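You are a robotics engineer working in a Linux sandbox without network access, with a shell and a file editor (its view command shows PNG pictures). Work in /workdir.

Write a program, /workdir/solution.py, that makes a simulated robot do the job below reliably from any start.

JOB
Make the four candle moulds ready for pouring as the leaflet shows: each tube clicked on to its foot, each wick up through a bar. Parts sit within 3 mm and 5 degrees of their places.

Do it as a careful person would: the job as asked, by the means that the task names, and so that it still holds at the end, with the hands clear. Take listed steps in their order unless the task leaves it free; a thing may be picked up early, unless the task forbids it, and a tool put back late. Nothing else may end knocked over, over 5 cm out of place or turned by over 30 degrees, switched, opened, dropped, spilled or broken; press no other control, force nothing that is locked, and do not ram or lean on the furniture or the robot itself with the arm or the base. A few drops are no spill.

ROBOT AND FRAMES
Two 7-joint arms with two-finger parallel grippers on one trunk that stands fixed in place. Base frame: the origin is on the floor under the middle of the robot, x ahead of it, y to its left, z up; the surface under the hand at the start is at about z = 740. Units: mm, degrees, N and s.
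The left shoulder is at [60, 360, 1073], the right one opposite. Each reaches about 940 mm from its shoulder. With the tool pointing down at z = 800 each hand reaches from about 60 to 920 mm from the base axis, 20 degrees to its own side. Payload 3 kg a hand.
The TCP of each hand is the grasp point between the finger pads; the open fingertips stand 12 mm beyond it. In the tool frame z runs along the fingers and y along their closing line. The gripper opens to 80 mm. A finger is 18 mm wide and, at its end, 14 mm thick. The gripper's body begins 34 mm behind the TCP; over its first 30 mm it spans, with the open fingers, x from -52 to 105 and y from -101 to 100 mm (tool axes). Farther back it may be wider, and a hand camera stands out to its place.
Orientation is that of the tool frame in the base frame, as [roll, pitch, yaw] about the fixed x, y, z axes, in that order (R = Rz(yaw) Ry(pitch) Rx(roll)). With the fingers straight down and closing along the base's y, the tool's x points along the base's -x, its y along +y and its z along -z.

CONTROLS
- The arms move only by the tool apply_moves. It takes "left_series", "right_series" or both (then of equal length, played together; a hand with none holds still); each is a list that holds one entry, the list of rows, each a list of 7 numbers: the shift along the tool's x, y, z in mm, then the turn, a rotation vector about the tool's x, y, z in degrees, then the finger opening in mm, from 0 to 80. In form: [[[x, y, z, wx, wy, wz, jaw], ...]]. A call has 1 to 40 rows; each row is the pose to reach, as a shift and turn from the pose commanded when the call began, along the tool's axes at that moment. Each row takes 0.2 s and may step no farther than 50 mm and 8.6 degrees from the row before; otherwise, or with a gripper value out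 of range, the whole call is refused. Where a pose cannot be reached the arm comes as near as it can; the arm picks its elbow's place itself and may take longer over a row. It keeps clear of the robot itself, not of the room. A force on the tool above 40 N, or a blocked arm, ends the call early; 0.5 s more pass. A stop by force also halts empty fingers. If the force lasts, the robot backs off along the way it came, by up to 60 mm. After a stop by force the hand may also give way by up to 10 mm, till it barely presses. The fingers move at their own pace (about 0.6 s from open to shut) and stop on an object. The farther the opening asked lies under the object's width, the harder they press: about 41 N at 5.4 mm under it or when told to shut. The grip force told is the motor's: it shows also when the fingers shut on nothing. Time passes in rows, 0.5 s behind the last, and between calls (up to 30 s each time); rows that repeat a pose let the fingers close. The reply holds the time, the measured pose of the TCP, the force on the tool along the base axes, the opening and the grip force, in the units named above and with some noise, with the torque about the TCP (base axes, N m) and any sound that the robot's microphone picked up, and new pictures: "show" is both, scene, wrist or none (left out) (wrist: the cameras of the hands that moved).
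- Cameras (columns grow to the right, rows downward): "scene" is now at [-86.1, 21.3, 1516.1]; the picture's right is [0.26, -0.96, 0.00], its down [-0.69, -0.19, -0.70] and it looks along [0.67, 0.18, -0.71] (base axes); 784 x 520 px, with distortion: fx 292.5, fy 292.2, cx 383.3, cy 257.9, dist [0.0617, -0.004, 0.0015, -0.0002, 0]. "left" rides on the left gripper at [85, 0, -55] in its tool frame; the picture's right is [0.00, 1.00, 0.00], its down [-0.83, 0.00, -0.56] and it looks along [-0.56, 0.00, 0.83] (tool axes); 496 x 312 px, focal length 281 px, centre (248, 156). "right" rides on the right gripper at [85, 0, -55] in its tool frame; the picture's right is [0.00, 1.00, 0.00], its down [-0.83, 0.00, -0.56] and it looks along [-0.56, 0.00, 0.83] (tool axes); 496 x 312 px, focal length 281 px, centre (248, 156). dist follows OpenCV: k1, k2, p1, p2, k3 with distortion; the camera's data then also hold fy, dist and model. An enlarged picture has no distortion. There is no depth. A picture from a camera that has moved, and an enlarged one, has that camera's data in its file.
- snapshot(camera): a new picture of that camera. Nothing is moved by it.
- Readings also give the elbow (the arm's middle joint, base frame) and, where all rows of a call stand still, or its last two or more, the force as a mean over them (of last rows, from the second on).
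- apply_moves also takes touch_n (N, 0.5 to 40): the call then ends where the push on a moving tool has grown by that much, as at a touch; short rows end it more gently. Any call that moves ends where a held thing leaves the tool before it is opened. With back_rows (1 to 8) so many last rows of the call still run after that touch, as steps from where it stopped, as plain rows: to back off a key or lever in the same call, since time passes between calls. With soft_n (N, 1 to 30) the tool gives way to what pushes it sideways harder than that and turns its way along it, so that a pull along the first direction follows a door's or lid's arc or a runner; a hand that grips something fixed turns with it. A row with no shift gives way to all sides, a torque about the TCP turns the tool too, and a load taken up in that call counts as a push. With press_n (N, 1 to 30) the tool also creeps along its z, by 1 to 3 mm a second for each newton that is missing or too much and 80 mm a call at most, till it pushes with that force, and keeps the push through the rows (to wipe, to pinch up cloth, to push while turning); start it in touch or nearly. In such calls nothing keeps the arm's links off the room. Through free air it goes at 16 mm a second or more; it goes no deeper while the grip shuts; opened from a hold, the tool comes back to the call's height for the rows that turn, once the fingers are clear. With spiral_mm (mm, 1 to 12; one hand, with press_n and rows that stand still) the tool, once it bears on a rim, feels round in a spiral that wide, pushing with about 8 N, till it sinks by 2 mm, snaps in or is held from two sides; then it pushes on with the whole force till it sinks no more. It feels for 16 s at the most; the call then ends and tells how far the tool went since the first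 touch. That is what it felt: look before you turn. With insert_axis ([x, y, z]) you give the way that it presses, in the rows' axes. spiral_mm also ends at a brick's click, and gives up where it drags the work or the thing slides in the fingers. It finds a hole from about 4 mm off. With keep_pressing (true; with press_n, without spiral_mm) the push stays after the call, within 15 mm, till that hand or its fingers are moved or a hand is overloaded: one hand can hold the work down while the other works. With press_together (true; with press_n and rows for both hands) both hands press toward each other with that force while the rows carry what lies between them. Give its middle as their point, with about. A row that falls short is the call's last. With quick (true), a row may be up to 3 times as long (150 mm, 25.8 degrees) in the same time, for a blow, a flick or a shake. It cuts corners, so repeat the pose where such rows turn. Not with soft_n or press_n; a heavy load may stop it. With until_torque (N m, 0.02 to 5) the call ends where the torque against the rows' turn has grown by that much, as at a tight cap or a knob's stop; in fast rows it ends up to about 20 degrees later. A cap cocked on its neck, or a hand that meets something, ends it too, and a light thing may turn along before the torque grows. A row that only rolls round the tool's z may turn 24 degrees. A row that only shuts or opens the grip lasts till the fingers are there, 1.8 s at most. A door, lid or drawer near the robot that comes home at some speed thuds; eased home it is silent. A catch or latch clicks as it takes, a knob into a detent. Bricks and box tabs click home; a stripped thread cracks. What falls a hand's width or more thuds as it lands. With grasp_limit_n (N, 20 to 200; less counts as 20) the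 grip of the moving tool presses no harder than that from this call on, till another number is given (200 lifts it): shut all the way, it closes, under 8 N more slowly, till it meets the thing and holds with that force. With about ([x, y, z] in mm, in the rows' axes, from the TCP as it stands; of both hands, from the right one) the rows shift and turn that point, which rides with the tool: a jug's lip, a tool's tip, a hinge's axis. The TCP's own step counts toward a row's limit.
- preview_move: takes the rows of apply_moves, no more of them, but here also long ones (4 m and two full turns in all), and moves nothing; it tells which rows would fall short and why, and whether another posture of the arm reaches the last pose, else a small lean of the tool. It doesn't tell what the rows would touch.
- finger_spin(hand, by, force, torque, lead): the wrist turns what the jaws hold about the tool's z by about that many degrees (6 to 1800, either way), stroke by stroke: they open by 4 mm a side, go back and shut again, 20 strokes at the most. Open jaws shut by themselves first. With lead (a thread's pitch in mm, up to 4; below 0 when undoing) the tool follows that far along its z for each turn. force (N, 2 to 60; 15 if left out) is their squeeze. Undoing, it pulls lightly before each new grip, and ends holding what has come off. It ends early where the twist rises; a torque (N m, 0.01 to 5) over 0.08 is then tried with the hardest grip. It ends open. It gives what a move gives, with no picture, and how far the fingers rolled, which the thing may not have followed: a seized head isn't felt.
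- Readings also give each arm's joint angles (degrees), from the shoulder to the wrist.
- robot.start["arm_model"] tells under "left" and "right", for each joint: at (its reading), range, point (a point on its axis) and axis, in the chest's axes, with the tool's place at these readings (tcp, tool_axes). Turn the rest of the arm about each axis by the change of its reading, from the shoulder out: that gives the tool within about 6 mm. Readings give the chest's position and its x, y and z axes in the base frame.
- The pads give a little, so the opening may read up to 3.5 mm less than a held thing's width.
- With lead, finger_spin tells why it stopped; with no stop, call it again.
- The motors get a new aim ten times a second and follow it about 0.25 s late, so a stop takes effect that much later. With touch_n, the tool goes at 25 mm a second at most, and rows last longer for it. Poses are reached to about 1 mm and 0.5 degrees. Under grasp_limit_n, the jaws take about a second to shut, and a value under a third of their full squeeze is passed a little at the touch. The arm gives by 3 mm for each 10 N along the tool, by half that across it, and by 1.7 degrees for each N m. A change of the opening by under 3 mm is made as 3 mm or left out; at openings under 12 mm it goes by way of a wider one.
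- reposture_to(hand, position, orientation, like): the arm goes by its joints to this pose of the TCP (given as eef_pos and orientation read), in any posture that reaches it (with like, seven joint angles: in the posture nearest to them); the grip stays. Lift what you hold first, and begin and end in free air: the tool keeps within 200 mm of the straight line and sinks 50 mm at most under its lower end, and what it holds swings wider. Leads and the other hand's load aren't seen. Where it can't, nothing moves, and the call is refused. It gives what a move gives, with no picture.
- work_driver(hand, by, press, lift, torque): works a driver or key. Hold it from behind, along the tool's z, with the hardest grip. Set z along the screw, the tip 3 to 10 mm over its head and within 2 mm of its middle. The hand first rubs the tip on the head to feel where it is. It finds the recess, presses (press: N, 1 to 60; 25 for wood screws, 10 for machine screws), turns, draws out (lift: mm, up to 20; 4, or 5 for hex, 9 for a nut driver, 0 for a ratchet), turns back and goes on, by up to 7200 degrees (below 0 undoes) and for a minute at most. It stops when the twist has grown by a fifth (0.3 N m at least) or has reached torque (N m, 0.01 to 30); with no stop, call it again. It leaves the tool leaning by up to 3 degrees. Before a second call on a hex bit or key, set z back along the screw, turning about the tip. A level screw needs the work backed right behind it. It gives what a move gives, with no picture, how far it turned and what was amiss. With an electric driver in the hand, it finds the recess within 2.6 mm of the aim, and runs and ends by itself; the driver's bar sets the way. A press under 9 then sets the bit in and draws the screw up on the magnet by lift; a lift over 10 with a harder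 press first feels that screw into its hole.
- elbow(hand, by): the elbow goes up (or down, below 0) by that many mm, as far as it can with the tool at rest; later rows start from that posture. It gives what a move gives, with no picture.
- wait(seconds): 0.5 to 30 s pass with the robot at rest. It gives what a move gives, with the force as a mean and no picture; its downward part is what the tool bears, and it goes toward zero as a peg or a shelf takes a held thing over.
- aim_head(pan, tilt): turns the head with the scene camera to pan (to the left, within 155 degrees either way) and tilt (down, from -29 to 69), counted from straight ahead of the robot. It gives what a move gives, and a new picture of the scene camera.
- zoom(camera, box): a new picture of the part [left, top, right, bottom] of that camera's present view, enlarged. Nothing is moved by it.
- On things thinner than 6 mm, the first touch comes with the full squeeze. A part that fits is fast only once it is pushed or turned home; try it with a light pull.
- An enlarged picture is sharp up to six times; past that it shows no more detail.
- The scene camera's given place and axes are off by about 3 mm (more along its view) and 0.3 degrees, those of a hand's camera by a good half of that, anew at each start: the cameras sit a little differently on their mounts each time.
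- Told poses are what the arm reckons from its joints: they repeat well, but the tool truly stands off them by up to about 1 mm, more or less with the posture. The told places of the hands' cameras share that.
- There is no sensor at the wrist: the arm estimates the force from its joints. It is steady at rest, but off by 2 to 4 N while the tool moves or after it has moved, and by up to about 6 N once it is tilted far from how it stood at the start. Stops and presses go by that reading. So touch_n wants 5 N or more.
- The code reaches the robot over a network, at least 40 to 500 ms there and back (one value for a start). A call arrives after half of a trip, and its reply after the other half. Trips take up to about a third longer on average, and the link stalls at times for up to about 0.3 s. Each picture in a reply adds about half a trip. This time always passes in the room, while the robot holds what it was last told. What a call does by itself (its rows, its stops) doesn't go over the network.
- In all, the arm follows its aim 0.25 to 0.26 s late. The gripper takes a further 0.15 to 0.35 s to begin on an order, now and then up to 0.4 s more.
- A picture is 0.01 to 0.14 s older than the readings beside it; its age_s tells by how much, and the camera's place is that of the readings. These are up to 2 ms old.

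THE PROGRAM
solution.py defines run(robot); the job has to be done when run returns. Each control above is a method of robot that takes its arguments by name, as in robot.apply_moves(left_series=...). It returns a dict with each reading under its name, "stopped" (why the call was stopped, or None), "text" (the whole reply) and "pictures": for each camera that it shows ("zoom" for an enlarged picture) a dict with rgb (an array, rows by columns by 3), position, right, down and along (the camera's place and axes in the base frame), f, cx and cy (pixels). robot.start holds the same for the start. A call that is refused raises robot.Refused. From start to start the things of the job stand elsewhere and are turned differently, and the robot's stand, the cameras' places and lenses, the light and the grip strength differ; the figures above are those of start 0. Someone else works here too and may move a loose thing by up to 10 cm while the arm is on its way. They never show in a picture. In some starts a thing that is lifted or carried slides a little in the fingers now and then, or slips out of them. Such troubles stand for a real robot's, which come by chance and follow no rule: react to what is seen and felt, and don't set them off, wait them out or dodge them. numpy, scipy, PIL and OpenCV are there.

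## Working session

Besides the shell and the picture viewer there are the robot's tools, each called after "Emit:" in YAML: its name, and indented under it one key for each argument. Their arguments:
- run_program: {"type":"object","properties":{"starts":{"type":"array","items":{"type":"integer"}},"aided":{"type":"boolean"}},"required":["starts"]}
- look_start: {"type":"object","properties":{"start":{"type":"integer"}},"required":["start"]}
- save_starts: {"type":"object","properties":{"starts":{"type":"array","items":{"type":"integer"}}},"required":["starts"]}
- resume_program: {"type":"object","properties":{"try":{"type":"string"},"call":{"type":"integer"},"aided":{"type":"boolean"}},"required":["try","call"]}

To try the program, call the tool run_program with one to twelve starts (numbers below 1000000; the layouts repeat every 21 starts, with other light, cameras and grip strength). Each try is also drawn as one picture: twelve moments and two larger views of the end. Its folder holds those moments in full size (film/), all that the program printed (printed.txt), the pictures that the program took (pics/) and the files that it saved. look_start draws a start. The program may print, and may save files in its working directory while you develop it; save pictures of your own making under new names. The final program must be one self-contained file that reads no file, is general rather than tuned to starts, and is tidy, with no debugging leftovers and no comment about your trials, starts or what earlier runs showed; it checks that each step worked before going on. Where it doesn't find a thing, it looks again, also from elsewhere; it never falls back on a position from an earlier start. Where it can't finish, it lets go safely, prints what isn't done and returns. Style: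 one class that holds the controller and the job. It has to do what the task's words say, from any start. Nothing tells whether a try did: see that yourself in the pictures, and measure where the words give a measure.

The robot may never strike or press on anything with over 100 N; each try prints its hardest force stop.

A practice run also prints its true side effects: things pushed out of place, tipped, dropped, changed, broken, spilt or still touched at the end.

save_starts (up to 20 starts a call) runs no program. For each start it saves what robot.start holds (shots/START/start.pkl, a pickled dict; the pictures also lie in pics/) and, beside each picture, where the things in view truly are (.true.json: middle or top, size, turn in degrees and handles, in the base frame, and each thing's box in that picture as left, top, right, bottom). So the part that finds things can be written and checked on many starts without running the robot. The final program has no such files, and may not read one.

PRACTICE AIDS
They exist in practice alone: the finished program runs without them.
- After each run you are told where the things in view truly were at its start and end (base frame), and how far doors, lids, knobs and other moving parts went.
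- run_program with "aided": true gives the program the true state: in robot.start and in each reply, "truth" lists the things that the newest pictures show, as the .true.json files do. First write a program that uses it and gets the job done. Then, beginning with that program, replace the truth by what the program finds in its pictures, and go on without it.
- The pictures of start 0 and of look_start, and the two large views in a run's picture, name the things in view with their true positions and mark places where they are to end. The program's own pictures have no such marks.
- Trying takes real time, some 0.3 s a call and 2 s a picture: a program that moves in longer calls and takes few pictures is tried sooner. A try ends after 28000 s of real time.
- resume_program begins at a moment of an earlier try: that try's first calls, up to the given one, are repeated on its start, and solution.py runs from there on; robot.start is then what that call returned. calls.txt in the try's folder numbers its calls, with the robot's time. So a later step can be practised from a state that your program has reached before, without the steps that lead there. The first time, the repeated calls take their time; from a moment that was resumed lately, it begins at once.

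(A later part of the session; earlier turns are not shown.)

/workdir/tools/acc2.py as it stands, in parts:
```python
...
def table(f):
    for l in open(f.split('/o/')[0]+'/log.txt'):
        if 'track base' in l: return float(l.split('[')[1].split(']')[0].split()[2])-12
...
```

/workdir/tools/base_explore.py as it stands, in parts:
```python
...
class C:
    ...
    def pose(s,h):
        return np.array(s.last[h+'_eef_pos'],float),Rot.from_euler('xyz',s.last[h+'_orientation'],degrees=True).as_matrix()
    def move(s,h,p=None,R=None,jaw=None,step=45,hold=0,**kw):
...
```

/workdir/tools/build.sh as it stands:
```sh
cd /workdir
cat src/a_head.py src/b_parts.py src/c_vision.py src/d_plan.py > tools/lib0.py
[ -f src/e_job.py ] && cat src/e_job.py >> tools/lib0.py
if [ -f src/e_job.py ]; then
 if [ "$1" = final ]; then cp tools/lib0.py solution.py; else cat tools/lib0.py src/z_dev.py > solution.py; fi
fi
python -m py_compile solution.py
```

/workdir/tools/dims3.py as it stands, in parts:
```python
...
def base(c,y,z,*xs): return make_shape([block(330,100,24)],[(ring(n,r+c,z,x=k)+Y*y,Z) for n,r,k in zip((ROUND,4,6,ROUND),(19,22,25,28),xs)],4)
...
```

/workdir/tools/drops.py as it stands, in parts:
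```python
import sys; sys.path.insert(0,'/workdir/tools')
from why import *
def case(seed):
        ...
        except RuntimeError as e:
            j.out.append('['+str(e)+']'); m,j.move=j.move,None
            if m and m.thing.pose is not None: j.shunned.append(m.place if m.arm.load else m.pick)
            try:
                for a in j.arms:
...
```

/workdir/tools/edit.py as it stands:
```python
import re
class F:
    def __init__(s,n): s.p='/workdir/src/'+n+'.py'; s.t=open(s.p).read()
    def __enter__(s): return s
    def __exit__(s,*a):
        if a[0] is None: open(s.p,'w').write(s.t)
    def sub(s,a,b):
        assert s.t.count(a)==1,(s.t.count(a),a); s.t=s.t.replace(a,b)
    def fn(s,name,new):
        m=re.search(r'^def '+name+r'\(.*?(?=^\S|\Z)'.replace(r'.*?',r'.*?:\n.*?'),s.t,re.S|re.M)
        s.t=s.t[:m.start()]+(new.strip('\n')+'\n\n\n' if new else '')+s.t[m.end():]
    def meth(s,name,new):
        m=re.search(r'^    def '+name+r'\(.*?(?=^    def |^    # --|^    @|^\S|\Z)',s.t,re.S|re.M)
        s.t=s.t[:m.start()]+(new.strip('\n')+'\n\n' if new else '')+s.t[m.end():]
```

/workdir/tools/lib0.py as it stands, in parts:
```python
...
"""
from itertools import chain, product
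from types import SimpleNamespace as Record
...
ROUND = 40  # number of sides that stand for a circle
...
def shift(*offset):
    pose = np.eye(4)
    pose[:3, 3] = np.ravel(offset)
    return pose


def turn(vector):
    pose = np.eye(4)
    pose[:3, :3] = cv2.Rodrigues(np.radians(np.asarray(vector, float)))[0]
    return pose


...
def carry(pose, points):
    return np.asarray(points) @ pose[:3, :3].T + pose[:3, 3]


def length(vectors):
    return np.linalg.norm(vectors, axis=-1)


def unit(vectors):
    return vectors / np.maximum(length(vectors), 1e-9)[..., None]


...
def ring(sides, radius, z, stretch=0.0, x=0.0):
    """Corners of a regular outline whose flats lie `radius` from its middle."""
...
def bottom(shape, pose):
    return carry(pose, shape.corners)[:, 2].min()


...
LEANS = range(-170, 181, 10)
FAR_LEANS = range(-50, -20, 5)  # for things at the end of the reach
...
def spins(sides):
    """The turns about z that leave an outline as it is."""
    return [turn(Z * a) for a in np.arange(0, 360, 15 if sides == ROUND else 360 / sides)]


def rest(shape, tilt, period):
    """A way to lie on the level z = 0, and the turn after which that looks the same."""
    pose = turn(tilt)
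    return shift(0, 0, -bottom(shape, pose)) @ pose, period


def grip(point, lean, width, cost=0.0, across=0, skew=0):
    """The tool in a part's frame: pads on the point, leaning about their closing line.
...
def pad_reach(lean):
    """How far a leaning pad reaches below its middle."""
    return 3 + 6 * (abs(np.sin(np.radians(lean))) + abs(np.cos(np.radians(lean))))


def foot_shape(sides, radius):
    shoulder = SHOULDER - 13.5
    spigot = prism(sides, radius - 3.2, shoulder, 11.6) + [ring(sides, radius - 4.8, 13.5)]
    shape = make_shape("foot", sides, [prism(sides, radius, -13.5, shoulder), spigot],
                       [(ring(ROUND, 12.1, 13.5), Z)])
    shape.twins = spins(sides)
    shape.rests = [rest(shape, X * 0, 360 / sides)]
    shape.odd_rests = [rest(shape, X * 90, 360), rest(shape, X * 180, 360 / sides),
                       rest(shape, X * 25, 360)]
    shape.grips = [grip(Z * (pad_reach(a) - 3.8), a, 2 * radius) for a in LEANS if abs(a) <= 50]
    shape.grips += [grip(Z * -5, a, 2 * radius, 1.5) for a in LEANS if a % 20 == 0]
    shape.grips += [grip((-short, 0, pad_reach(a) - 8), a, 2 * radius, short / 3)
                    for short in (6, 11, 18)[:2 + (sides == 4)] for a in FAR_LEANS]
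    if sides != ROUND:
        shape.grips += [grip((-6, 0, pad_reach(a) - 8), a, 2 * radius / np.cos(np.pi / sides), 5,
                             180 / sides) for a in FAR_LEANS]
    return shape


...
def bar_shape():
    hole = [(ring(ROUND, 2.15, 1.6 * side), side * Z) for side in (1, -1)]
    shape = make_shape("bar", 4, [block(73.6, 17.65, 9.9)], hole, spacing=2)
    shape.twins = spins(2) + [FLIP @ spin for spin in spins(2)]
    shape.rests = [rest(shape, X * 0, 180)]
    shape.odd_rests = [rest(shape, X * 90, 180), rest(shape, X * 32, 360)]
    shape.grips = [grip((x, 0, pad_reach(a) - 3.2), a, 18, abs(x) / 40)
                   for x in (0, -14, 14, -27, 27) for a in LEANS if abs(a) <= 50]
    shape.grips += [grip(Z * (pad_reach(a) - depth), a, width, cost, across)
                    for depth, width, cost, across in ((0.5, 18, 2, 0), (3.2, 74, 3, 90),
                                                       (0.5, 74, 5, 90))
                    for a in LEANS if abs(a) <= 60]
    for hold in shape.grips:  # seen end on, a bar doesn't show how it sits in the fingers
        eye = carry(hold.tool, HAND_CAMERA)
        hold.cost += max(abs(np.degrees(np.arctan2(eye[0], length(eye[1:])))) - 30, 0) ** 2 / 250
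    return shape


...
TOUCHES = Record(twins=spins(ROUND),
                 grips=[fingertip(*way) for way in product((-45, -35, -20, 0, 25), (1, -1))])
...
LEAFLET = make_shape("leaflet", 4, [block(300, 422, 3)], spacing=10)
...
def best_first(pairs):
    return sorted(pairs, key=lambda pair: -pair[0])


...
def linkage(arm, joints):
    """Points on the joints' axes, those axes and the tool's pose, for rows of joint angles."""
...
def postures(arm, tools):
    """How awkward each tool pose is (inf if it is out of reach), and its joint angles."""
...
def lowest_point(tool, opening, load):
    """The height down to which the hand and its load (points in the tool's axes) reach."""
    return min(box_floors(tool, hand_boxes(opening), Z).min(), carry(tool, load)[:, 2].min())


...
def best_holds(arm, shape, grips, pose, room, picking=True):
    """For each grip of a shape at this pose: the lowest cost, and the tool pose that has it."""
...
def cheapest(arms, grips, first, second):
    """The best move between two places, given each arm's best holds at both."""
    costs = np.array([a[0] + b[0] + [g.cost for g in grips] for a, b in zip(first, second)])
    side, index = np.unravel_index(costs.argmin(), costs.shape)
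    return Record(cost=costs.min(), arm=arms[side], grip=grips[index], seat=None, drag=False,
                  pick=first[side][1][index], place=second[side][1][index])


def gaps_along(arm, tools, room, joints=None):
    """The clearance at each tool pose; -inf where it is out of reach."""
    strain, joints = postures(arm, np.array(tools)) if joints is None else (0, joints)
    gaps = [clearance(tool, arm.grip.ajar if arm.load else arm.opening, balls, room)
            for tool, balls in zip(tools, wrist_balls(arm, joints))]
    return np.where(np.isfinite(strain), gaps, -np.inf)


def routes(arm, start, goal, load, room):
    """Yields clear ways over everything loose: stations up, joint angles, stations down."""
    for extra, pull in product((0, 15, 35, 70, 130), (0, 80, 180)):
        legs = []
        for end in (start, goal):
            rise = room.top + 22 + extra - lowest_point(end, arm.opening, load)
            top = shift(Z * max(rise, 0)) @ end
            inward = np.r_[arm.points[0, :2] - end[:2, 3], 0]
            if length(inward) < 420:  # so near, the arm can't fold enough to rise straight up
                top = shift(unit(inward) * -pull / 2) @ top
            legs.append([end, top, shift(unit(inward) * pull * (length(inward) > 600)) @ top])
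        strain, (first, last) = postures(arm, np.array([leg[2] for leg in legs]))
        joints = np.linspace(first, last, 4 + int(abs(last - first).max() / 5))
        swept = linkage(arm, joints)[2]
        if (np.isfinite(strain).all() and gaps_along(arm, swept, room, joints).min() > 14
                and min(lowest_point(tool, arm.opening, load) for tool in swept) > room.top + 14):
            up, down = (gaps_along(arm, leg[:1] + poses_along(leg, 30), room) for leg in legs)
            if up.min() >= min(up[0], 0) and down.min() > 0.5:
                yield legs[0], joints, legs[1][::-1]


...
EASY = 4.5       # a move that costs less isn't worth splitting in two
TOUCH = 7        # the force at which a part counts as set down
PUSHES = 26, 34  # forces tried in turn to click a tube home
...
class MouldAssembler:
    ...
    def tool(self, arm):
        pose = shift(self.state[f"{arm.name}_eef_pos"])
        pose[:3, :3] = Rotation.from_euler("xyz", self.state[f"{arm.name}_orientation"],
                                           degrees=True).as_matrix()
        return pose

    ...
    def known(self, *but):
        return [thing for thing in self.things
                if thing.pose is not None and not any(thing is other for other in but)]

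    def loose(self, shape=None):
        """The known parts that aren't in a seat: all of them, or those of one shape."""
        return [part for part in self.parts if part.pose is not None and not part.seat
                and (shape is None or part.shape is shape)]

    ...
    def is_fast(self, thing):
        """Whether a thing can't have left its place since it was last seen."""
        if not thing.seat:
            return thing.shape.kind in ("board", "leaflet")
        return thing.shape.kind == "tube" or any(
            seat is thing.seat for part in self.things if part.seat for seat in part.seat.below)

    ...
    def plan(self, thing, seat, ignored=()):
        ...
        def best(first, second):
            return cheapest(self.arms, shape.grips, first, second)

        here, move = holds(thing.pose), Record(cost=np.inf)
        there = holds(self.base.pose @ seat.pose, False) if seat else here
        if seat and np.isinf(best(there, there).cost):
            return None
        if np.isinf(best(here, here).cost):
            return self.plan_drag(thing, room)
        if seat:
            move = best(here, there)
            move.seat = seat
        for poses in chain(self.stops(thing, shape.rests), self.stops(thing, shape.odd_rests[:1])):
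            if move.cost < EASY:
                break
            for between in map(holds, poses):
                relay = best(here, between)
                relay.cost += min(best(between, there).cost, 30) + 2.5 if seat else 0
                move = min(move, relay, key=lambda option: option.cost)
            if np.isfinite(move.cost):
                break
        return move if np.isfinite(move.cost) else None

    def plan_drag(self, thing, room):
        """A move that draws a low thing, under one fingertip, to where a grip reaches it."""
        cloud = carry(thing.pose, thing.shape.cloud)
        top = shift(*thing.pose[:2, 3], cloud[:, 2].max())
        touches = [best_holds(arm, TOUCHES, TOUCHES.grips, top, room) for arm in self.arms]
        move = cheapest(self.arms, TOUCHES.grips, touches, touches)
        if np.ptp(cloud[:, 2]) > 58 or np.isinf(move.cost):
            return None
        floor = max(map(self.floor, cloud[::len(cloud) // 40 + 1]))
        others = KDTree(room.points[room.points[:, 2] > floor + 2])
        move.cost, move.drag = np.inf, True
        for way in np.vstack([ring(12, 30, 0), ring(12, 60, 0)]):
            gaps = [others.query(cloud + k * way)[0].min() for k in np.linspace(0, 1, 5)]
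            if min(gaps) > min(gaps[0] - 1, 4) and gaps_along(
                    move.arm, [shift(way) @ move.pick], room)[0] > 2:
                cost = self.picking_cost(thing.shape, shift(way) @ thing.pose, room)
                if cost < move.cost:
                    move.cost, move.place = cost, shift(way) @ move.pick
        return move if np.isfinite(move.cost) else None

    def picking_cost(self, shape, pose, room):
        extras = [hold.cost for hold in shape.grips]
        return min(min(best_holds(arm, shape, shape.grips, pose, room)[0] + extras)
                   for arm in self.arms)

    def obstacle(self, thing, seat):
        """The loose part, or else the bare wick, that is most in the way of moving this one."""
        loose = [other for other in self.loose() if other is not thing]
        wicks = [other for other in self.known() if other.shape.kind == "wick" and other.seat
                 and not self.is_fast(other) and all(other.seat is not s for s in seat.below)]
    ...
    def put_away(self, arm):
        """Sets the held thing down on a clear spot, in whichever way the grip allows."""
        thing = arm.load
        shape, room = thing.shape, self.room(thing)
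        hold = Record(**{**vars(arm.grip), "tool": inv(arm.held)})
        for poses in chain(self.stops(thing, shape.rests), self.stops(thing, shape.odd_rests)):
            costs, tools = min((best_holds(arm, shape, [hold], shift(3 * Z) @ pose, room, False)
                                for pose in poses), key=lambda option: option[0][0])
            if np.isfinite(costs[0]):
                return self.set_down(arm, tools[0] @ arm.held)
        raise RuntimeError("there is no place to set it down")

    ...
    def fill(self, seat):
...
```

```bash
cd /workdir && cat > /tmp/e3.py <<'E'
import sys; sys.path.insert(0,'/workdir/tools')
from edit import F
with F('b_parts') as f:
    f.sub("""    if sides != ROUND:
        shape.grips += [grip((-6, 0, pad_reach(a) - 8), a, 2 * radius / np.cos(np.pi / sides), 5,
                             180 / sides) for a in FAR_LEANS]
    return shape
""","""    diagonal = 2 * radius / np.cos(np.pi / sides)
    if sides != ROUND:
        shape.grips += [grip((-6, 0, pad_reach(a) - 8), a, diagonal, 5, 180 / sides)
                        for a in FAR_LEANS]
    # for turning it over by quarter turns; on its side, a hexagon is only to be had by two edges
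    width, across = (diagonal, 30) if sides == 6 else (2 * radius, 0)
    for point, leans in (((5, 0, -9), (115, 120, 125, 130)), ((-5, 0, -9), (-140, -145, -150)),
                         ((-5, 0, 0), (-65, -60, -55, -50)), ((5, 0, 0), (30, 35, 40))):
        shape.grips += [grip(point, a, width, 2, across) for a in leans]
    if sides == 6:
        shape.grips += [grip(Z * -5, a, width, 2, across) for a in (-110, -90, -70, 70, 90, 110)]
    return shape
""")
    f.sub("""    shape.odd_rests = [rest(shape, X * 90, 180), rest(shape, X * 32, 360)]
""","""    shape.odd_rests = [rest(shape, X * 32, 360), rest(shape, X * 90, 180)]
""")
    f.sub("""                    for a in LEANS if abs(a) <= 60]
    for hold""","""                    for a in LEANS if abs(a) <= 60]
    shape.grips += [grip(X * 9 * np.sign(a), a, 74, 4, 90) for a in LEANS if 50 <= abs(a) <= 110]
    for hold""")
with F('e_job') as f:
    f.sub("""        for way in np.vstack([ring(12, 30, 0), ring(12, 60, 0)]):
            gaps = [others.query(cloud + k * way)[0].min() for k in np.linspace(0, 1, 5)]
            if min(gaps) > min(gaps[0] - 1, 4) and gaps_along(
                    move.arm, [shift(way) @ move.pick], room)[0] > 2:
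                cost = self.picking_cost(thing.shape, shift(way) @ thing.pose, room)
                if cost < move.cost:
                    move.cost, move.place = cost, shift(way) @ move.pick
        return move if np.isfinite(move.cost) else None
""","""        for reach, heading in product((30, 60, 110, 170), ring(12, 1, 0) @ self.base.pose[:3, :3].T):
            ways = np.outer(np.linspace(0, reach, reach // 10 + 1), heading)
            gaps = [others.query(cloud + way)[0].min() for way in ways]
            tools = [shift(way) @ move.pick for way in ways]
            if min(gaps) > min(gaps[0] - 1, 4) and gaps_along(move.arm, tools, room).min() > 2:
                cost = self.picking_cost(thing.shape, shift(ways[-1]) @ thing.pose, room)
                cost += max(reach - 60, 0) / 10
                if cost < move.cost:
                    move.cost, move.place = cost, tools[-1]
        return move if np.isfinite(move.cost) else None
""")
E
python /tmp/e3.py && bash tools/build.sh && python - <<'E'
s=open('/workdir/tools/drops.py').read()
s=s.replace("j.out.append('['+str(e)+']'); m,","j.out.append('['+str(e)+']')\n            if 'reaches' in str(e) or t.pose is None: break\n            m,")
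open('/workdir/tools/drops.py','w').write(s)
E
time (grep ^FAIL /tmp/drops.txt | cut -d' ' -f2 | xargs -P2 -n3 python tools/drops.py > /tmp/drops2.txt 2>&1); cat /tmp/drops2.txt
```

```text
ok   2 L17 foot square pick r0 [820. 247. 762.] L25/25(37),R60/30(10),l0/0 10s
FAIL 4 L15 bar square way r1 [866.  60. 749.] [no grip reaches it] 1s
ok   13 L18 bar wide way r1 [598.  85. 749.] R8/8(3)w80,DRAG[-27. -56.],R12/20(7)w74,r10/10 24s
ok   8 L15 foot slim pick r1 [721. 571. 754.] w>L0/0,L35/55(43),L40/50(13),l10/10 38s
FAIL 26 L18 wick slim seat r0 [852. 177. 746.] [no grip reaches it] 4s
ok   32 L18 foot slim way r1 [748. 373. 754.] L35/55(16),l50/40(6) 15s
ok   28 L13 bar wide pick r1 [734. -86. 749.] R12/20(8)w74,l10/10 10s
ok   41 L13 bar square way r1 [797. -70. 749.] R12/20(10)w74,l10/10 8s
ok   29 L19 foot hexagon seat r1 [712. 133. 778.] R30/60(38)w58,R60/30(10)w58,l0/0 13s
FAIL 45 L19 tube hexagon seat r0 [807. 144. 764.] [no grip reaches it] 8s
FAIL 47 L2 tube hexagon seat r0 [818. 113. 764.] [no grip reaches it] 8s
FAIL 37 L3 tube wide seat r0 [623. -49. 767.] r25/70(10),[the right arm has no clear way],[[the right arm has no clear way]] 12s
ok   34 L1 foot wide pick r1 [666. 620. 754.] L30/60(12),r60/30(4) 16s
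ok   58 L10 foot slim seat r1 [614. 133. 754.] L55/35(23),l50/40(13) 17s
FAIL 50 L16 tube square seat r0 [804. 220. 761.] [no grip reaches it] 9s
ok   54 L6 foot hexagon pick r1 [773. 665. 754.] L30/60(39)w58,R60/30(9)w58,l10/10 12s
ok   64 L10 bar square way r1 [ 584. -100.  749.] R2/30(7)w74,l10/10 8s
ok   65 L3 foot hexagon seat r1 [682.  95. 778.] R65/25(38)w58,R60/30(16)w58,l0/0 13s
ok   66 L19 bar square pick r1 [ 802. -156.  749.] R2/30(9)w74,l10/10 8s
FAIL 53 L15 foot wide seat r1 [859. 143. 754.] [no grip reaches it] 35s
ok   71 L19 foot square pick r1 [539. 657. 754.] L35/55(21),R60/30(11),l0/0 11s
ok   75 L13 foot hexagon pick r0 [778. 371. 765.] L0/0(35)w58,L60/30(12)w58,l0/0 13s
ok   74 L4 bar hexagon pick r1 [604. 157. 749.] L42/10(13)w74,l20/20 9s
real	2m38.185s
user	4m57.818s
sys	0m1.748s
```

```bash
cd /workdir && cat > /tmp/t.py <<'E'
import sys; sys.path.insert(0,'/workdir/tools')
from drops import *
for seed in map(int,sys.argv[1:]):
    j,seat,t,d=case(seed); print(d,'axis',t.pose[:3,2],'base',j.base.pose[:3,3],'leaf x',carry(j.leaflet.pose,LEAFLET.corners)[:,0].min()); sh=t.shape
    for ign in ([],[o for o in j.known() if o.shape.kind=='wick' and not j.is_fast(o) and all(o.seat is not s for s in seat.below)],[o for o in j.known() if o.shape.kind=='wick' and not j.is_fast(o)]):
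        room=j.room(t,*j.loose(),*ign)
        cloud=carry(t.pose,sh.cloud); top=shift(*t.pose[:2,3],cloud[:,2].max())
        touches = [best_holds(arm, TOUCHES, TOUCHES.grips, top, room) for arm in j.arms]
        print(len(ign),'touch',[c[0].min().round(1) for c in touches],'pick',j.picking_cost(sh,t.pose,room),[j.picking_cost(sh,shift(Y*k)@t.pose,room).round(1) for k in (-250,-170,-110,110,170,250)])
E
python /tmp/t.py 45 47 50 53 26| sed 's/np.float64//g' | cut -c1-230
cat > /tmp/t2.py <<'E'
import sys; sys.path.insert(0,'/workdir/tools')
from drops import *
j,seat,t,d=case(37); j.cur=seat; seat.tries=3; t.tries=-99
try: j.fill(seat)
except RuntimeError as e: print(e)
arm=j.mv.arm; T=j.tool(arm); print(T, j.mv.place); room=j.room(t)
for P in (T,j.mv.place):
  tools=[shift(Z*h)@P for h in range(0,300,30)]
  print(gaps_along(arm,tools,room)); print(postures(arm,np.array(tools))[1][::3])
E
python /tmp/t2.py
```

```text
45 L19 tube hexagon seat r0 [807. 144. 764.] axis [ 0.3 -1.   0. ] base [715. 180. 752.] leaf x 853.703345196979
0 touch [(0.3), (inf)] pick inf [(inf), (inf), (inf), (inf), (inf), (2.0)]
2 touch [(0.3), (inf)] pick inf [(inf), (inf), (inf), (inf), (inf), (2.0)]
3 touch [(0.3), (inf)] pick inf [(inf), (inf), (inf), (inf), (inf), (2.0)]
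47 L2 tube hexagon seat r0 [818. 113. 764.] axis [0.9 0.4 0. ] base [721. 183. 752.] leaf x 849.6899804450445
0 touch [(1.0), (inf)] pick inf [(6.3), (5.0), (inf), (inf), (inf), (inf)]
2 touch [(0.7), (inf)] pick inf [(6.3), (5.0), (inf), (inf), (inf), (inf)]
3 touch [(0.5), (inf)] pick inf [(6.3), (5.0), (inf), (inf), (inf), (inf)]
50 L16 tube square seat r0 [804. 220. 761.] axis [-0.2 -1.   0. ] base [715. 180. 752.] leaf x 847.7626403070454
0 touch [(0.0), (inf)] pick inf [(0.4), (inf), (inf), (inf), (1.6), (1.6)]
1 touch [(0.0), (inf)] pick inf [(0.4), (inf), (inf), (inf), (1.6), (1.6)]
2 touch [(0.0), (inf)] pick inf [(0.4), (inf), (inf), (inf), (1.6), (1.6)]
53 L15 foot wide seat r1 [859. 143. 754.] axis [ 0. -0. -1.] base [765. 230. 752.] leaf x 897.7626403070454
0 touch [(0.4), (inf)] pick 2.433149845588078 [(2.5), (3.9), (5.1), (2.1), (2.1), (2.1)]
4 touch [(0.4), (inf)] pick 2.433149845588078 [(2.5), (3.9), (5.1), (2.1), (2.1), (2.1)]
4 touch [(0.4), (inf)] pick 2.433149845588078 [(2.5), (3.9), (5.1), (2.1), (2.1), (2.1)]
26 L18 wick slim seat r0 [852. 177. 746.] axis [-0.   1.  -0.1] base [664. 162. 752.] leaf x 862.365069833362
0 touch [(1.1), (inf)] pick inf [(inf), (inf), (inf), (inf), (inf), (inf)]
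4 touch [(0.6), (inf)] pick inf [(inf), (inf), (inf), (inf), (inf), (inf)]
4 touch [(0.6), (inf)] pick inf [(inf), (inf), (inf), (inf), (inf), (inf)]
the right arm has no clear way
[[  0.2   1.    0.2 624. ]
 [  0.9  -0.1  -0.4 -25.3]
 [ -0.3   0.3  -0.9 780.7]
 [  0.    0.    0.    1. ]] [[  0.3  -0.3   0.9 712.4]
 [ -0.1  -1.   -0.2   9. ]
 [  0.9   0.   -0.3 828.5]
 [  0.    0.    0.    1. ]]
[ 5.   5.3 13.2 25.  25.  25.  25.  25.  -inf -inf]
[[  17.5   47.8   21.3   94.7  -52.    55.3 -190.8]
 [  11.5   39.4   29.3   97.1  -49.8   62.5 -194.4]
 [   6.4   32.8   36.7   95.9  -46.6   70.4 -199. ]
 [   3.4   28.1   42.    90.9  -43.2   79.1 -204.1]]
[12.4 11.8 21.8 25.  25.  25.  25.  25.  25.  25. ]
[[ 71.7  61.8 -45.8  92.1 -79.3  25.3 -36.5]
 [ 63.4  44.1 -33.5  97.1 -88.8  34.2 -43.6]
 [ 56.3  31.9 -24.1  99.5 -89.6  39.4 -54. ]
 [ 51.4  23.4 -17.8  98.9 -85.7  42.5 -65.5]]
```

```bash
cd /workdir && cat >> /tmp/t2.py <<'E'
load=carry(arm.held,t.shape.corners); start=T; goal=shift(Z*134)@j.mv.place
print(room.top)
for extra, pull in product((0, 35,  130), (0, 80)):
        legs = []
        for end in (start, goal):
            rise = room.top + 22 + extra - lowest_point(end, arm.opening, load)
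            top = shift(Z * max(rise, 0)) @ end
            inward = np.r_[arm.points[0, :2] - end[:2, 3], 0]
            legs.append([end, top, shift(unit(inward) * pull * (length(inward) > 600)) @ top])
        strain, (first, last) = postures(arm, np.array([leg[2] for leg in legs]))
        joints = np.linspace(first, last, 4 + int(abs(last - first).max() / 5))
        swept = linkage(arm, joints)[2]
        print(extra,pull,strain,first,last,gaps_along(arm, swept, room, joints).min(),min(lowest_point(tool, arm.opening, load) for tool in swept)-room.top)
E
python /tmp/t2.py | tail -7
```

```text
888.0
0 0 [3.6 3. ] [   7.2   33.9   35.5   96.4  -47.2   69.  -198.1] [ 59.4  37.2 -28.1  98.7 -90.   37.3 -48.8] 14.01538947629943 -31.287586004766695
0 80 [3.3 2.8] [  13.3   17.9   24.9  116.4  -38.4   58.3 -198.8] [ 60.3  24.6 -24.4 116.1 -99.9  43.6 -40.6] 25.0 -7.000776952182605
35 0 [3.9 2.8] [   5.5   31.6   38.    95.2  -45.8   72.2 -200. ] [ 56.9  32.8 -24.8  99.4 -89.8  39.1 -52.9] 25.0 9.731406245687594
35 80 [inf 2.7] [  14.    14.4   24.4  115.4  -35.2   61.2 -202. ] [ 57.5  20.  -21.3 116.8 -98.7  44.8 -45.3] 25.0 34.675690529610165
130 0 [inf 2.7] [   2.9   27.2   43.1   88.8  -42.6   81.7 -205.5] [ 51.5  23.7 -18.   99.  -85.9  42.4 -65. ] 25.0 116.37555170928806
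130 80 [inf 2.6] [  21.1    7.4   17.5  109.9  -28.4   70.4 -210. ] [ 51.9  10.3 -15.  116.3 -93.   46.5 -58.5] 25.0 142.31200308756002
```

```bash
cd /workdir && cat > /tmp/e4.py <<'E'
import sys; sys.path.insert(0,'/workdir/tools')
from edit import F
with F('d_plan') as f:
    f.sub("""    for extra, pull in product((0, 15, 35, 70, 130), (0, 80, 180)):
        legs = []
        for end in (start, goal):
""","""    heights = sorted(product((0, 15, 35, 70, 130), repeat=2), key=np.ptp)
    for extras, pull in product(heights, (0, 80, 180)):
        legs = []
        for end, extra in zip((start, goal), extras):
""")
with F('e_job') as f:
    f.sub("product((30, 60, 110, 170), ring(12, 1, 0) @ self.base.pose[:3, :3].T):","product(DRAGS, ring(12, 1, 0) @ self.base.pose[:3, :3].T):")
    f.sub("""TOUCH = 7 ""","""DRAGS = 30, 60, 110, 170, 240  # lengths by which a part out of reach may be drawn along
TOUCH = 7 """)
    f.sub("""        for poses in chain(self.stops(thing, shape.rests), self.stops(thing, shape.odd_rests[:1])):
            if move.cost < EASY:""","""        as_it_lies = [(shift(-thing.pose[:3, 3]) @ thing.pose, 360)]
        for poses in self.stops(thing, shape.rests, shape.odd_rests[:1], as_it_lies):
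            if move.cost < EASY:""")
    f.sub("chain(self.stops(thing, shape.rests), self.stops(thing, shape.odd_rests)):","self.stops(thing, shape.rests, shape.odd_rests, as_it_is):")
    f.sub("""        hold = Record(**{**vars(arm.grip), "tool": inv(arm.held)})
""","""        hold = Record(**{**vars(arm.grip), "tool": inv(arm.held)})
        as_it_is = [(shift(-thing.pose[:3, 3]) @ thing.pose, 360)]
""")
    f.meth('stops','''
    def stops(self, thing, *stances):
        """Yields lists of poses to set a thing down in, at a few clear spots on the bare table.

        stances: lists of ways to rest, the preferred first; the last resort is as it is now.
        """
        points = self.room(thing).points[::3, :2]
        spots = [np.array(spot) for spot in product(range(400, 660, 40), range(-400, 440, 40))]
        rated = best_first((min(length(points - spot).min(), 120) - length(spot - (520, 0)) / 8, spot)
                           for spot in spots if length(spot - thing.pose[:2, 3]) > 60)
        taken = []
        for _, spot in rated:
            if all(length(spot - other) > 100 for other in taken):
                taken.append(spot)
        as_it_is = [(shift(-thing.pose[:3, 3]) @ thing.pose, 360)]
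        for rests, spot in product([*stances, as_it_is], taken[:3]):
            yield [shift(*spot, self.table - bottom(thing.shape, pose)) @ turn(Z * yaw) @ pose
                   for pose, period in rests for yaw in np.arange(0, period, max(45, period / 4))]
''')
    f.sub("""        as_it_lies = [(shift(-thing.pose[:3, 3]) @ thing.pose, 360)]
""","")
    f.sub(", as_it_lies)",")")
    f.sub("""inv(arm.held)})
        as_it_is = [(shift(-thing.pose[:3, 3]) @ thing.pose, 360)]
""","""inv(arm.held)})
""")
    f.sub("shape.odd_rests, as_it_is)","shape.odd_rests)")
with F('a_head') as f:
    f.sub("import chain, product","import product")
E
python /tmp/e4.py && grep -n "chain(" src/*.py; bash tools/build.sh; (echo 37 45 47 50 53; seq 80 139) | xargs -P2 -n5 python tools/drops.py > /tmp/drops3.txt 2>&1;  grep -c ^ok /tmp/drops3.txt; grep -v '^ok' /tmp/drops3.txt; grep '^ok.*[!\[][a-z]' /tmp/drops3.txt
```

```text
57
FAIL 45 L19 tube hexagon seat r0 [807. 144. 764.] [no grip reaches it] 8s
FAIL 47 L2 tube hexagon seat r0 [818. 113. 764.] [no grip reaches it] 8s
FAIL 50 L16 tube square seat r0 [804. 220. 761.] [no grip reaches it] 9s
FAIL 98 L7 bar square seat r1 [895. 203. 749.] [no grip reaches it] 6s
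FAIL 101 L6 bar square seat r0 [802. 306. 745.] [no grip reaches it] 4s
FAIL 107 L2 tube slim way r0 [806.  73. 758.] [no grip reaches it] 10s
FAIL 110 L12 bar square seat r1 [782. 171. 749.] [no grip reaches it] 3s
FAIL 138 L13 tube hexagon seat r0 [816. 180. 764.] [no grip reaches it] 8s
```

```bash
cd /workdir && cat > /tmp/t.py <<'E'
import sys; sys.path.insert(0,'/workdir/tools')
from drops import *
for seed in map(int,sys.argv[1:]):
    j,seat,t,d=case(seed); print(d); sh=t.shape; self=j; thing=t
    room=j.room(t,*j.loose())
    cloud = carry(thing.pose, thing.shape.cloud)
    top = shift(*thing.pose[:2, 3], cloud[:, 2].max())
    touches = [best_holds(arm, TOUCHES, TOUCHES.grips, top, room) for arm in self.arms]
    move = cheapest(self.arms, TOUCHES.grips, touches, touches)
    floor = max(map(self.floor, cloud[::len(cloud) // 40 + 1]))
    others = KDTree(room.points[room.points[:, 2] > floor + 2])
    for heading in (Y,-Y):
            ways = np.outer(np.linspace(0, 240, 13), heading)
            gaps = [others.query(cloud + way)[0].min() for way in ways]
            tools = [shift(way) @ move.pick for way in ways]
            print(np.round(gaps),gaps_along(move.arm, tools, room).round())
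E
python /tmp/t.py 45 47 50 107 138| sed 's/np.float64//g' | cut -c1-230
```

```text
45 L19 tube hexagon seat r0 [807. 144. 764.]
[ 6.  5.  5.  6.  5.  5.  6.  5.  5.  7. 12. 18. 24.] [21.  6.  0.  0. 19.  6.  0.  0. 19. 25. 25. 25. 25.]
[ 6.  5.  5.  6.  5.  5.  6.  5.  7. 25. 44. 61. 67.] [ 21.   1.   0.   4.  16. -inf -inf -inf -inf -inf -inf -inf -inf]
47 L2 tube hexagon seat r0 [818. 113. 764.]
[4. 3. 3. 5. 4. 4. 5. 5. 5. 5. 4. 2. 3.] [ 9. 15.  8. 13. 17. 20.  9. 14. 19. 20. 10. 16. 21.]
[ 4.  2.  2.  3.  1.  1. 13. 31. 36. 44. 51. 61. 74.] [  9.   7.   8.  13.   7. -inf -inf -inf -inf -inf -inf -inf -inf]
50 L16 tube square seat r0 [804. 220. 761.]
[ 9.  9.  9.  9.  9.  9.  9.  9.  9. 22. 39. 47. 61.] [15. 10.  0.  0. 15. 25. 25. 25. 25. 25. 25. 25. 25.]
[ 9.  9.  9.  9.  9.  9.  9.  9.  9. 11. 16. 20. 25.] [ 15.   0.   0.  10.   0.   0.   0.   1.   4. -inf -inf -inf -inf]
107 L2 tube slim way r0 [806.  73. 758.]
[12. 13. 13. 13. 13. 14. 14. 14. 15. 15. 15. 16. 16.] [15.  9.  5.  8.  9.  8.  6.  4.  1.  0.  0.  0.  0.]
[ 12.  12.  13.  15.  16.  17.  24.  41.  59.  70.  79.  91. 105.] [ 15. -inf -inf -inf -inf -inf -inf -inf -inf -inf -inf -inf -inf]
138 L13 tube hexagon seat r0 [816. 180. 764.]
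[ 6.  6.  7.  6.  4.  4.  3.  1.  6. 21. 36. 52. 69.] [20.  0.  0.  6. 25. 25. 25. 25. 25. 25. 25. 25. 25.]
[ 6.  7.  6.  6.  7.  6.  6.  7.  6.  6.  7.  6. 16.] [ 20.   6.   0.   0.  20.   8. -inf -inf -inf -inf -inf -inf -inf]
```

```bash
cd /workdir && cat > /tmp/e5.py <<'E'
import sys; sys.path.insert(0,'/workdir/tools')
from edit import F
with F('e_job') as f:
    f.sub("""DRAGS = 30, 60, 110, 170, 240  # lengths by which a part out of reach may be drawn along
""","")
    f.meth('plan_drag','''
    def plan_drag(self, thing, room):
        """A move that draws a low thing, under one fingertip, to where a grip reaches it."""
        heights = carry(thing.pose, thing.shape.cloud)[:, 2]
        top = shift(*thing.pose[:2, 3], heights.max())
        for path in self.drag_paths(thing, room) if np.ptp(heights) < 58 else ():
            swept = Record(**{**vars(room), "points": np.vstack(room.points - path[::3, None])})
            touches = [best_holds(arm, TOUCHES, TOUCHES.grips, top, swept) for arm in self.arms]
            move = cheapest(self.arms, TOUCHES.grips, touches, touches)
            move.place, move.drag = shift(path[-1]) @ move.pick, True
            if np.isfinite(move.cost) and gaps_along(move.arm, [move.place], room)[0] > 2:
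                return move
        return None

    def drag_paths(self, thing, room):
        """Yields clear straight paths, as rows of shifts, to where a thing could be picked up."""
        cloud = carry(thing.pose, thing.shape.cloud)
        floor = max(map(self.floor, cloud[::len(cloud) // 40 + 1]))
        others = KDTree(room.points[room.points[:, 2] > floor + 2])
        for reaches in ((30, 60), (120,), (180,), (240,)):
            paths = []
            for reach, heading in product(reaches, ring(12, 1, 0) @ self.base.pose[:3, :3].T):
                path = np.outer(range(0, reach + 1, 10), heading)
                gaps = [others.query(cloud + way)[0].min() for way in path]
                if min(gaps) > min(gaps[0] / 2, 4):
                    cost = self.picking_cost(thing.shape, shift(path[-1]) @ thing.pose, room)
                    paths.append((-cost, path))
            yield from (path for merit, path in best_first(paths) if np.isfinite(merit))
''')
E
python /tmp/e5.py; grep -n "def ring" -A8 src/a_head.py
```

```text
71:def ring(sides, radius, z, stretch=0.0, x=0.0):
72-    """Corners of a regular outline whose flats lie `radius` from its middle."""
73-    angles = np.pi / 2 + (np.arange(sides) + 0.5) * 2 * np.pi / sides
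74-    reach = radius if sides == ROUND else radius / np.cos(np.pi / sides)
75-    along = reach * np.cos(angles)
76-    return np.column_stack([x + along + stretch * np.sign(along), reach * np.sin(angles),
77-                            np.full(sides, z)])
78-
79-
```

```bash
cd /workdir && cat > /tmp/e6.py <<'E'
import sys; sys.path.insert(0,'/workdir/tools')
from edit import F
with F('e_job') as f:
    f.sub("""            for reach, heading in product(reaches, ring(12, 1, 0) @ self.base.pose[:3, :3].T):
                path = np.outer(range(0, reach + 1, 10), heading)
""","""            for reach, heading in product(reaches, self.base.pose @ np.array(spins(12))):
                path = np.outer(range(0, reach + 1, 10), heading[:3, 0])
""")
E
python /tmp/e6.py; bash tools/build.sh; (echo 45 47 50 107 138 101) | xargs -P2 -n1 python tools/drops.py;  tools/mk 0 7 15 16
```

```text
ok   45 L19 tube hexagon seat r0 [807. 144. 764.] L8/8w80,DRAG[  0. 240.],l52/38(8)w56 12s
FAIL 47 L2 tube hexagon seat r0 [818. 113. 764.] [no grip reaches it] 12s
ok   50 L16 tube square seat r0 [804. 220. 761.] L8/8w80,DRAG[  0. 180.],L20/70(10),l20/20(3) 15s
FAIL 138 L13 tube hexagon seat r0 [816. 180. 764.] [no grip reaches it] 11s
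FAIL 107 L2 tube slim way r0 [806.  73. 758.] [no grip reaches it] 37s
FAIL 101 L6 bar square seat r0 [802. 306. 745.] [no grip reaches it] 50s
0 Fsq:L46/46(8)w80,DRAG[-60.   0.],l21/30 Twi:r40/40(3) The:r38/38(4)w56 Tsq:r40/40(5) Tsl:R30/30(5),l0/0 Bsq:R12/10(9)w74,l10/10 Bsl:R20/20(4),l10/10 47s
7 Fwi:L27/40(7),l10/10 Fsq:L26/26w80,DRAG[-60.  -0.],l10/10 The:r38/38(6)w56 Tsq:r40/40(6) Tsl:R45/45(16),l40/50 Bsl:R20/20(4),l10/10 62s
15 Fwi:L46/46(9)w80,DRAG[-52. -30.],l20/20 Fsq:l20/20(4) Twi:r40/40(4) The:l38/38(7)w56 Tsq:R30/30(8),l20/20(3) Tsl:R20/20(4),l0/0 Bwi:l10/10(4) Bsq:R10/20(4),l10/10 54s
16 Fsq:L46/46(11)w80,DRAG[-60.   0.],l20/20 Twi:r40/40(3) The:R0/0(7),r38/38(4)w56 Tsq:l30/30(3) Bsl:R20/20(4),l10/10 52s
```

```bash
cd /workdir && cp src/exp_late.txt src/exp.py
```

```text
(no output)
```

Emit:
run_program:
  starts: [24,38,40,41]
  aided: true

```text
start 24: the program ran to its end; ended at 1684 s after 919 calls; force stops 0; side effects: none; picture: runs/022_start24/film.png
truly, at the start (base frame, mm): mould base middle [715.0, 130.0, 752.0], turned -90.0 degrees; slim mould foot middle [696.0, 468.0, 761.0], turned 48.0 degrees; tabbed wick middle [631.0, 523.0, 806.0], turned -81.0 degrees; wick bar middle [643.0, -149.0, 753.0], turned -78.0 degrees; square mould foot middle [571.0, 432.0, 759.0], turned 93.0 degrees; tabbed wick middle [640.0, 467.0, 806.0], turned -81.0 degrees; wick bar middle [561.0, -101.0, 753.0], turned -177.0 degrees; hexagon mould foot middle [738.0, 367.0, 761.0], turned 109.0 degrees; tabbed wick middle [649.0, 412.0, 806.0], turned -81.0 degrees; wick bar middle [526.0, 240.0, 745.0], turned 154.0 degrees; wide mould foot middle [913.0, 600.0, 753.0], turned 102.0 degrees; tabbed wick middle [657.0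, 357.0, 806.0], turned -81.0 degrees; wick bar middle [847.0, -256.0, 753.0], turned -119.0 degrees; slim mould tube middle [806.0, -19.0, 788.0], turned -98.0 degrees; square mould tube middle [794.0, -132.0, 789.0], turned -50.0 degrees; hexagon mould tube middle [710.0, -113.0, 784.0], turned -150.0 degrees
truly, at the end (base frame, mm): mould base middle [714.0, 130.0, 752.0], turned -90.0 degrees; slim mould foot middle [719.0, 253.0, 769.0], turned 34.0 degrees; tabbed wick middle [719.0, 174.0, 833.0], turned -111.0 degrees; wick bar middle [718.0, 8.0, 841.0], turned 90.0 degrees; square mould foot middle [720.0, 174.0, 769.0], turned 0.0 degrees; tabbed wick middle [541.0, 372.0, 750.0], turned -172.0 degrees; wick bar middle [720.0, 174.0, 861.0], turned 90.0 degrees; hexagon mould foot middle [719.0, 92.0, 769.0], turned 30.0 degrees; tabbed wick middle [718.0, 92.0, 833.0], turned -104.0 degrees; wick bar middle [718.0, 92.0, 851.0], turned 90.0 degrees; wide mould foot middle [719.0, 8.0, 769.0], turned -119.0 degrees; tabbed wick middle [718.0, 8.0, 833.0], turned -107.0 degrees; wick bar middle [838.0, -277.0, 753.0], turned -123.0 degrees; slim mould tube middle [839.0, 46.0, 758.0], turned -174.0 degrees; square mould tube middle [720.0, 174.0, 815.0], turned 180.0 degrees; hexagon mould tube middle [719.0, 92.0, 810.0], turned 90.0 degrees

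start 38: the program ran to its end; ended at 2314 s after 1734 calls; force stops 0; side effects: none; picture: runs/022_start38/film.png
truly, at the start (base frame, mm): mould base middle [715.0, 280.0, 752.0], turned -90.0 degrees; slim mould foot middle [720.0, 649.0, 761.0], turned -79.0 degrees; tabbed wick middle [622.0, 670.0, 806.0], turned -79.0 degrees; wick bar middle [629.0, -112.0, 753.0], turned -163.0 degrees; square mould foot middle [806.0, 275.0, 753.0], turned 20.0 degrees; tabbed wick middle [633.0, 615.0, 806.0], turned -79.0 degrees; wick bar middle [611.0, -191.0, 753.0], turned -129.0 degrees; hexagon mould foot middle [769.0, 531.0, 761.0], turned -70.0 degrees; tabbed wick middle [643.0, 560.0, 806.0], turned -79.0 degrees; wick bar middle [366.0, 241.0, 745.0], turned 74.0 degrees; wide mould foot middle [546.0, 677.0, 759.0], turned -53.0 degrees; tabbed wick middle [653.0, 505.0, 806.0], turned -79.0 degrees; wick bar middle [565.0, 46.0, 753.0], turned 30.0 degrees; slim mould tube middle [661.0, -251.0, 758.0], turned 13.0 degrees; square mould tube middle [774.0, 41.0, 789.0], turned 169.0 degrees; hexagon mould tube middle [715.0, 6.0, 784.0], turned -78.0 degrees
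truly, at the end (base frame, mm): mould base middle [715.0, 280.0, 752.0], turned -90.0 degrees; slim mould foot middle [720.0, 403.0, 769.0], turned -18.0 degrees; tabbed wick middle [720.0, 404.0, 833.0], turned -76.0 degrees; wick bar middle [719.0, 322.0, 861.0], turned 90.0 degrees; square mould foot middle [720.0, 323.0, 769.0], turned -90.0 degrees; tabbed wick middle [720.0, 323.0, 833.0], turned -101.0 degrees; wick bar middle [720.0, 404.0, 875.0], turned -91.0 degrees; hexagon mould foot middle [720.0, 241.0, 769.0], turned -150.0 degrees; tabbed wick middle [720.0, 242.0, 833.0], turned -108.0 degrees; wick bar middle [580.0, 260.0, 745.0], turned 84.0 degrees; wide mould foot middle [720.0, 157.0, 769.0], turned -78.0 degrees; tabbed wick middle [694.0, 211.0, 777.0], turned -171.0 degrees; wick bar middle [720.0, 241.0, 851.0], turned -90.0 degrees; slim mould tube middle [720.0, 403.0, 822.0], turned -170.0 degrees; square mould tube middle [720.0, 323.0, 815.0], turned 180.0 degrees; hexagon mould tube middle [720.0, 241.0, 810.0], turned -30.0 degrees

start 40: the program ran to its end; ended at 2839 s after 1733 calls; force stops 0; side effects: none; picture: runs/022_start40/film.png
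truly, at the start (base frame, mm): mould base middle [715.0, 180.0, 752.0], turned -90.0 degrees; slim mould foot middle [688.0, 553.0, 761.0], turned -175.0 degrees; tabbed wick middle [617.0, 567.0, 806.0], turned -78.0 degrees; wick bar middle [852.0, -240.0, 753.0], turned -37.0 degrees; square mould foot middle [545.0, 661.0, 753.0], turned 29.0 degrees; tabbed wick middle [629.0, 512.0, 806.0], turned -78.0 degrees; wick bar middle [880.0, -181.0, 751.0], turned -50.0 degrees; hexagon mould foot middle [718.0, 486.0, 761.0], turned 106.0 degrees; tabbed wick middle [640.0, 457.0, 806.0], turned -78.0 degrees; wick bar middle [559.0, 85.0, 745.0], turned 107.0 degrees; wide mould foot middle [798.0, 621.0, 761.0], turned -163.0 degrees; tabbed wick middle [652.0, 402.0, 806.0], turned -78.0 degrees; wick bar middle [608.0, 145.0, 745.0], turned 92.0 degrees; slim mould tube middle [660.0, -315.0, 788.0], turned 136.0 degrees; square mould tube middle [779.0, -72.0, 789.0], turned -29.0 degrees; hexagon mould tube middle [715.0, -94.0, 784.0], turned -78.0 degrees
truly, at the end (base frame, mm): mould base middle [715.0, 180.0, 752.0], turned -90.0 degrees; slim mould foot middle [719.0, 303.0, 769.0], turned 160.0 degrees; tabbed wick middle [720.0, 303.0, 833.0], turned -84.0 degrees; wick bar middle [720.0, 303.0, 875.0], turned 89.0 degrees; square mould foot middle [720.0, 223.0, 769.0], turned 0.0 degrees; tabbed wick middle [720.0, 224.0, 833.0], turned -111.0 degrees; wick bar middle [720.0, 223.0, 861.0], turned -90.0 degrees; hexagon mould foot middle [720.0, 141.0, 769.0], turned 150.0 degrees; tabbed wick middle [698.0, 198.0, 777.0], turned -167.0 degrees; wick bar middle [653.0, 179.0, 749.0], turned 90.0 degrees; wide mould foot middle [720.0, 57.0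, 769.0], turned 143.0 degrees; tabbed wick middle [720.0, 57.0, 833.0], turned -113.0 degrees; wick bar middle [719.0, 57.0, 841.0], turned 90.0 degrees; slim mould tube middle [719.0, 303.0, 822.0], turned -135.0 degrees; square mould tube middle [720.0, 223.0, 815.0], turned -180.0 degrees; hexagon mould tube middle [807.0, 271.0, 764.0], turned -30.0 degrees

start 41: the program ran to its end; ended at 1468 s after 794 calls; force stops 0; side effects: none; picture: runs/022_start41/film.png
truly, at the start (base frame, mm): mould base middle [672.0, 173.0, 752.0], turned 37.0 degrees; slim mould foot middle [677.0, 553.0, 761.0], turned 60.0 degrees; tabbed wick middle [614.0, 566.0, 806.0], turned -75.0 degrees; wick bar middle [623.0, -283.0, 753.0], turned -1.0 degrees; square mould foot middle [861.0, 488.0, 761.0], turned 55.0 degrees; tabbed wick middle [628.0, 511.0, 806.0], turned -75.0 degrees; wick bar middle [644.0, -93.0, 753.0], turned 125.0 degrees; hexagon mould foot middle [754.0, 431.0, 761.0], turned 109.0 degrees; tabbed wick middle [642.0, 457.0, 806.0], turned -75.0 degrees; wick bar middle [602.0, -217.0, 753.0], turned 47.0 degrees; wide mould foot middle [768.0, 621.0, 761.0], turned 120.0 degrees; tabbed wick middle [656.0, 403.0, 806.0], turned -75.0 degrees; wick bar middle [841.0, -235.0, 753.0], turned -89.0 degrees; slim mould tube middle [930.0, -244.0, 758.0], turned -111.0 degrees; square mould tube middle [803.0, -75.0, 789.0], turned -78.0 degrees; hexagon mould tube middle [711.0, -47.0, 784.0], turned 32.0 degrees
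truly, at the end (base frame, mm): mould base middle [672.0, 173.0, 752.0], turned 37.0 degrees; slim mould foot middle [571.0, 102.0, 769.0], turned 28.0 degrees; wick bar middle [636.0, 151.0, 861.0], turned -143.0 degrees; square mould foot middle [635.0, 151.0, 769.0], turned 127.0 degrees; wick bar middle [766.0, 252.0, 841.0], turned 37.0 degrees; hexagon mould foot middle [701.0, 201.0, 769.0], turned 97.0 degrees; wick bar middle [707.0, 152.0, 769.0], turned -162.0 degrees; wide mould foot middle [767.0, 252.0, 769.0], turned 33.0 degrees; tabbed wick middle [767.0, 253.0, 833.0], turned -85.0 degrees; wick bar middle [701.0, 201.0, 851.0], turned -142.0 degrees; slim mould tube middle [571.0, 102.0, 822.0], turned -79.0 degrees; square mould tube middle [635.0, 151.0, 815.0], turned -53.0 degrees; hexagon mould tube middle [701.0, 201.0, 810.0], turned -23.0 degrees; wide mould tube middle [767.0, 252.0, 805.0], turned -177.0 degrees
```

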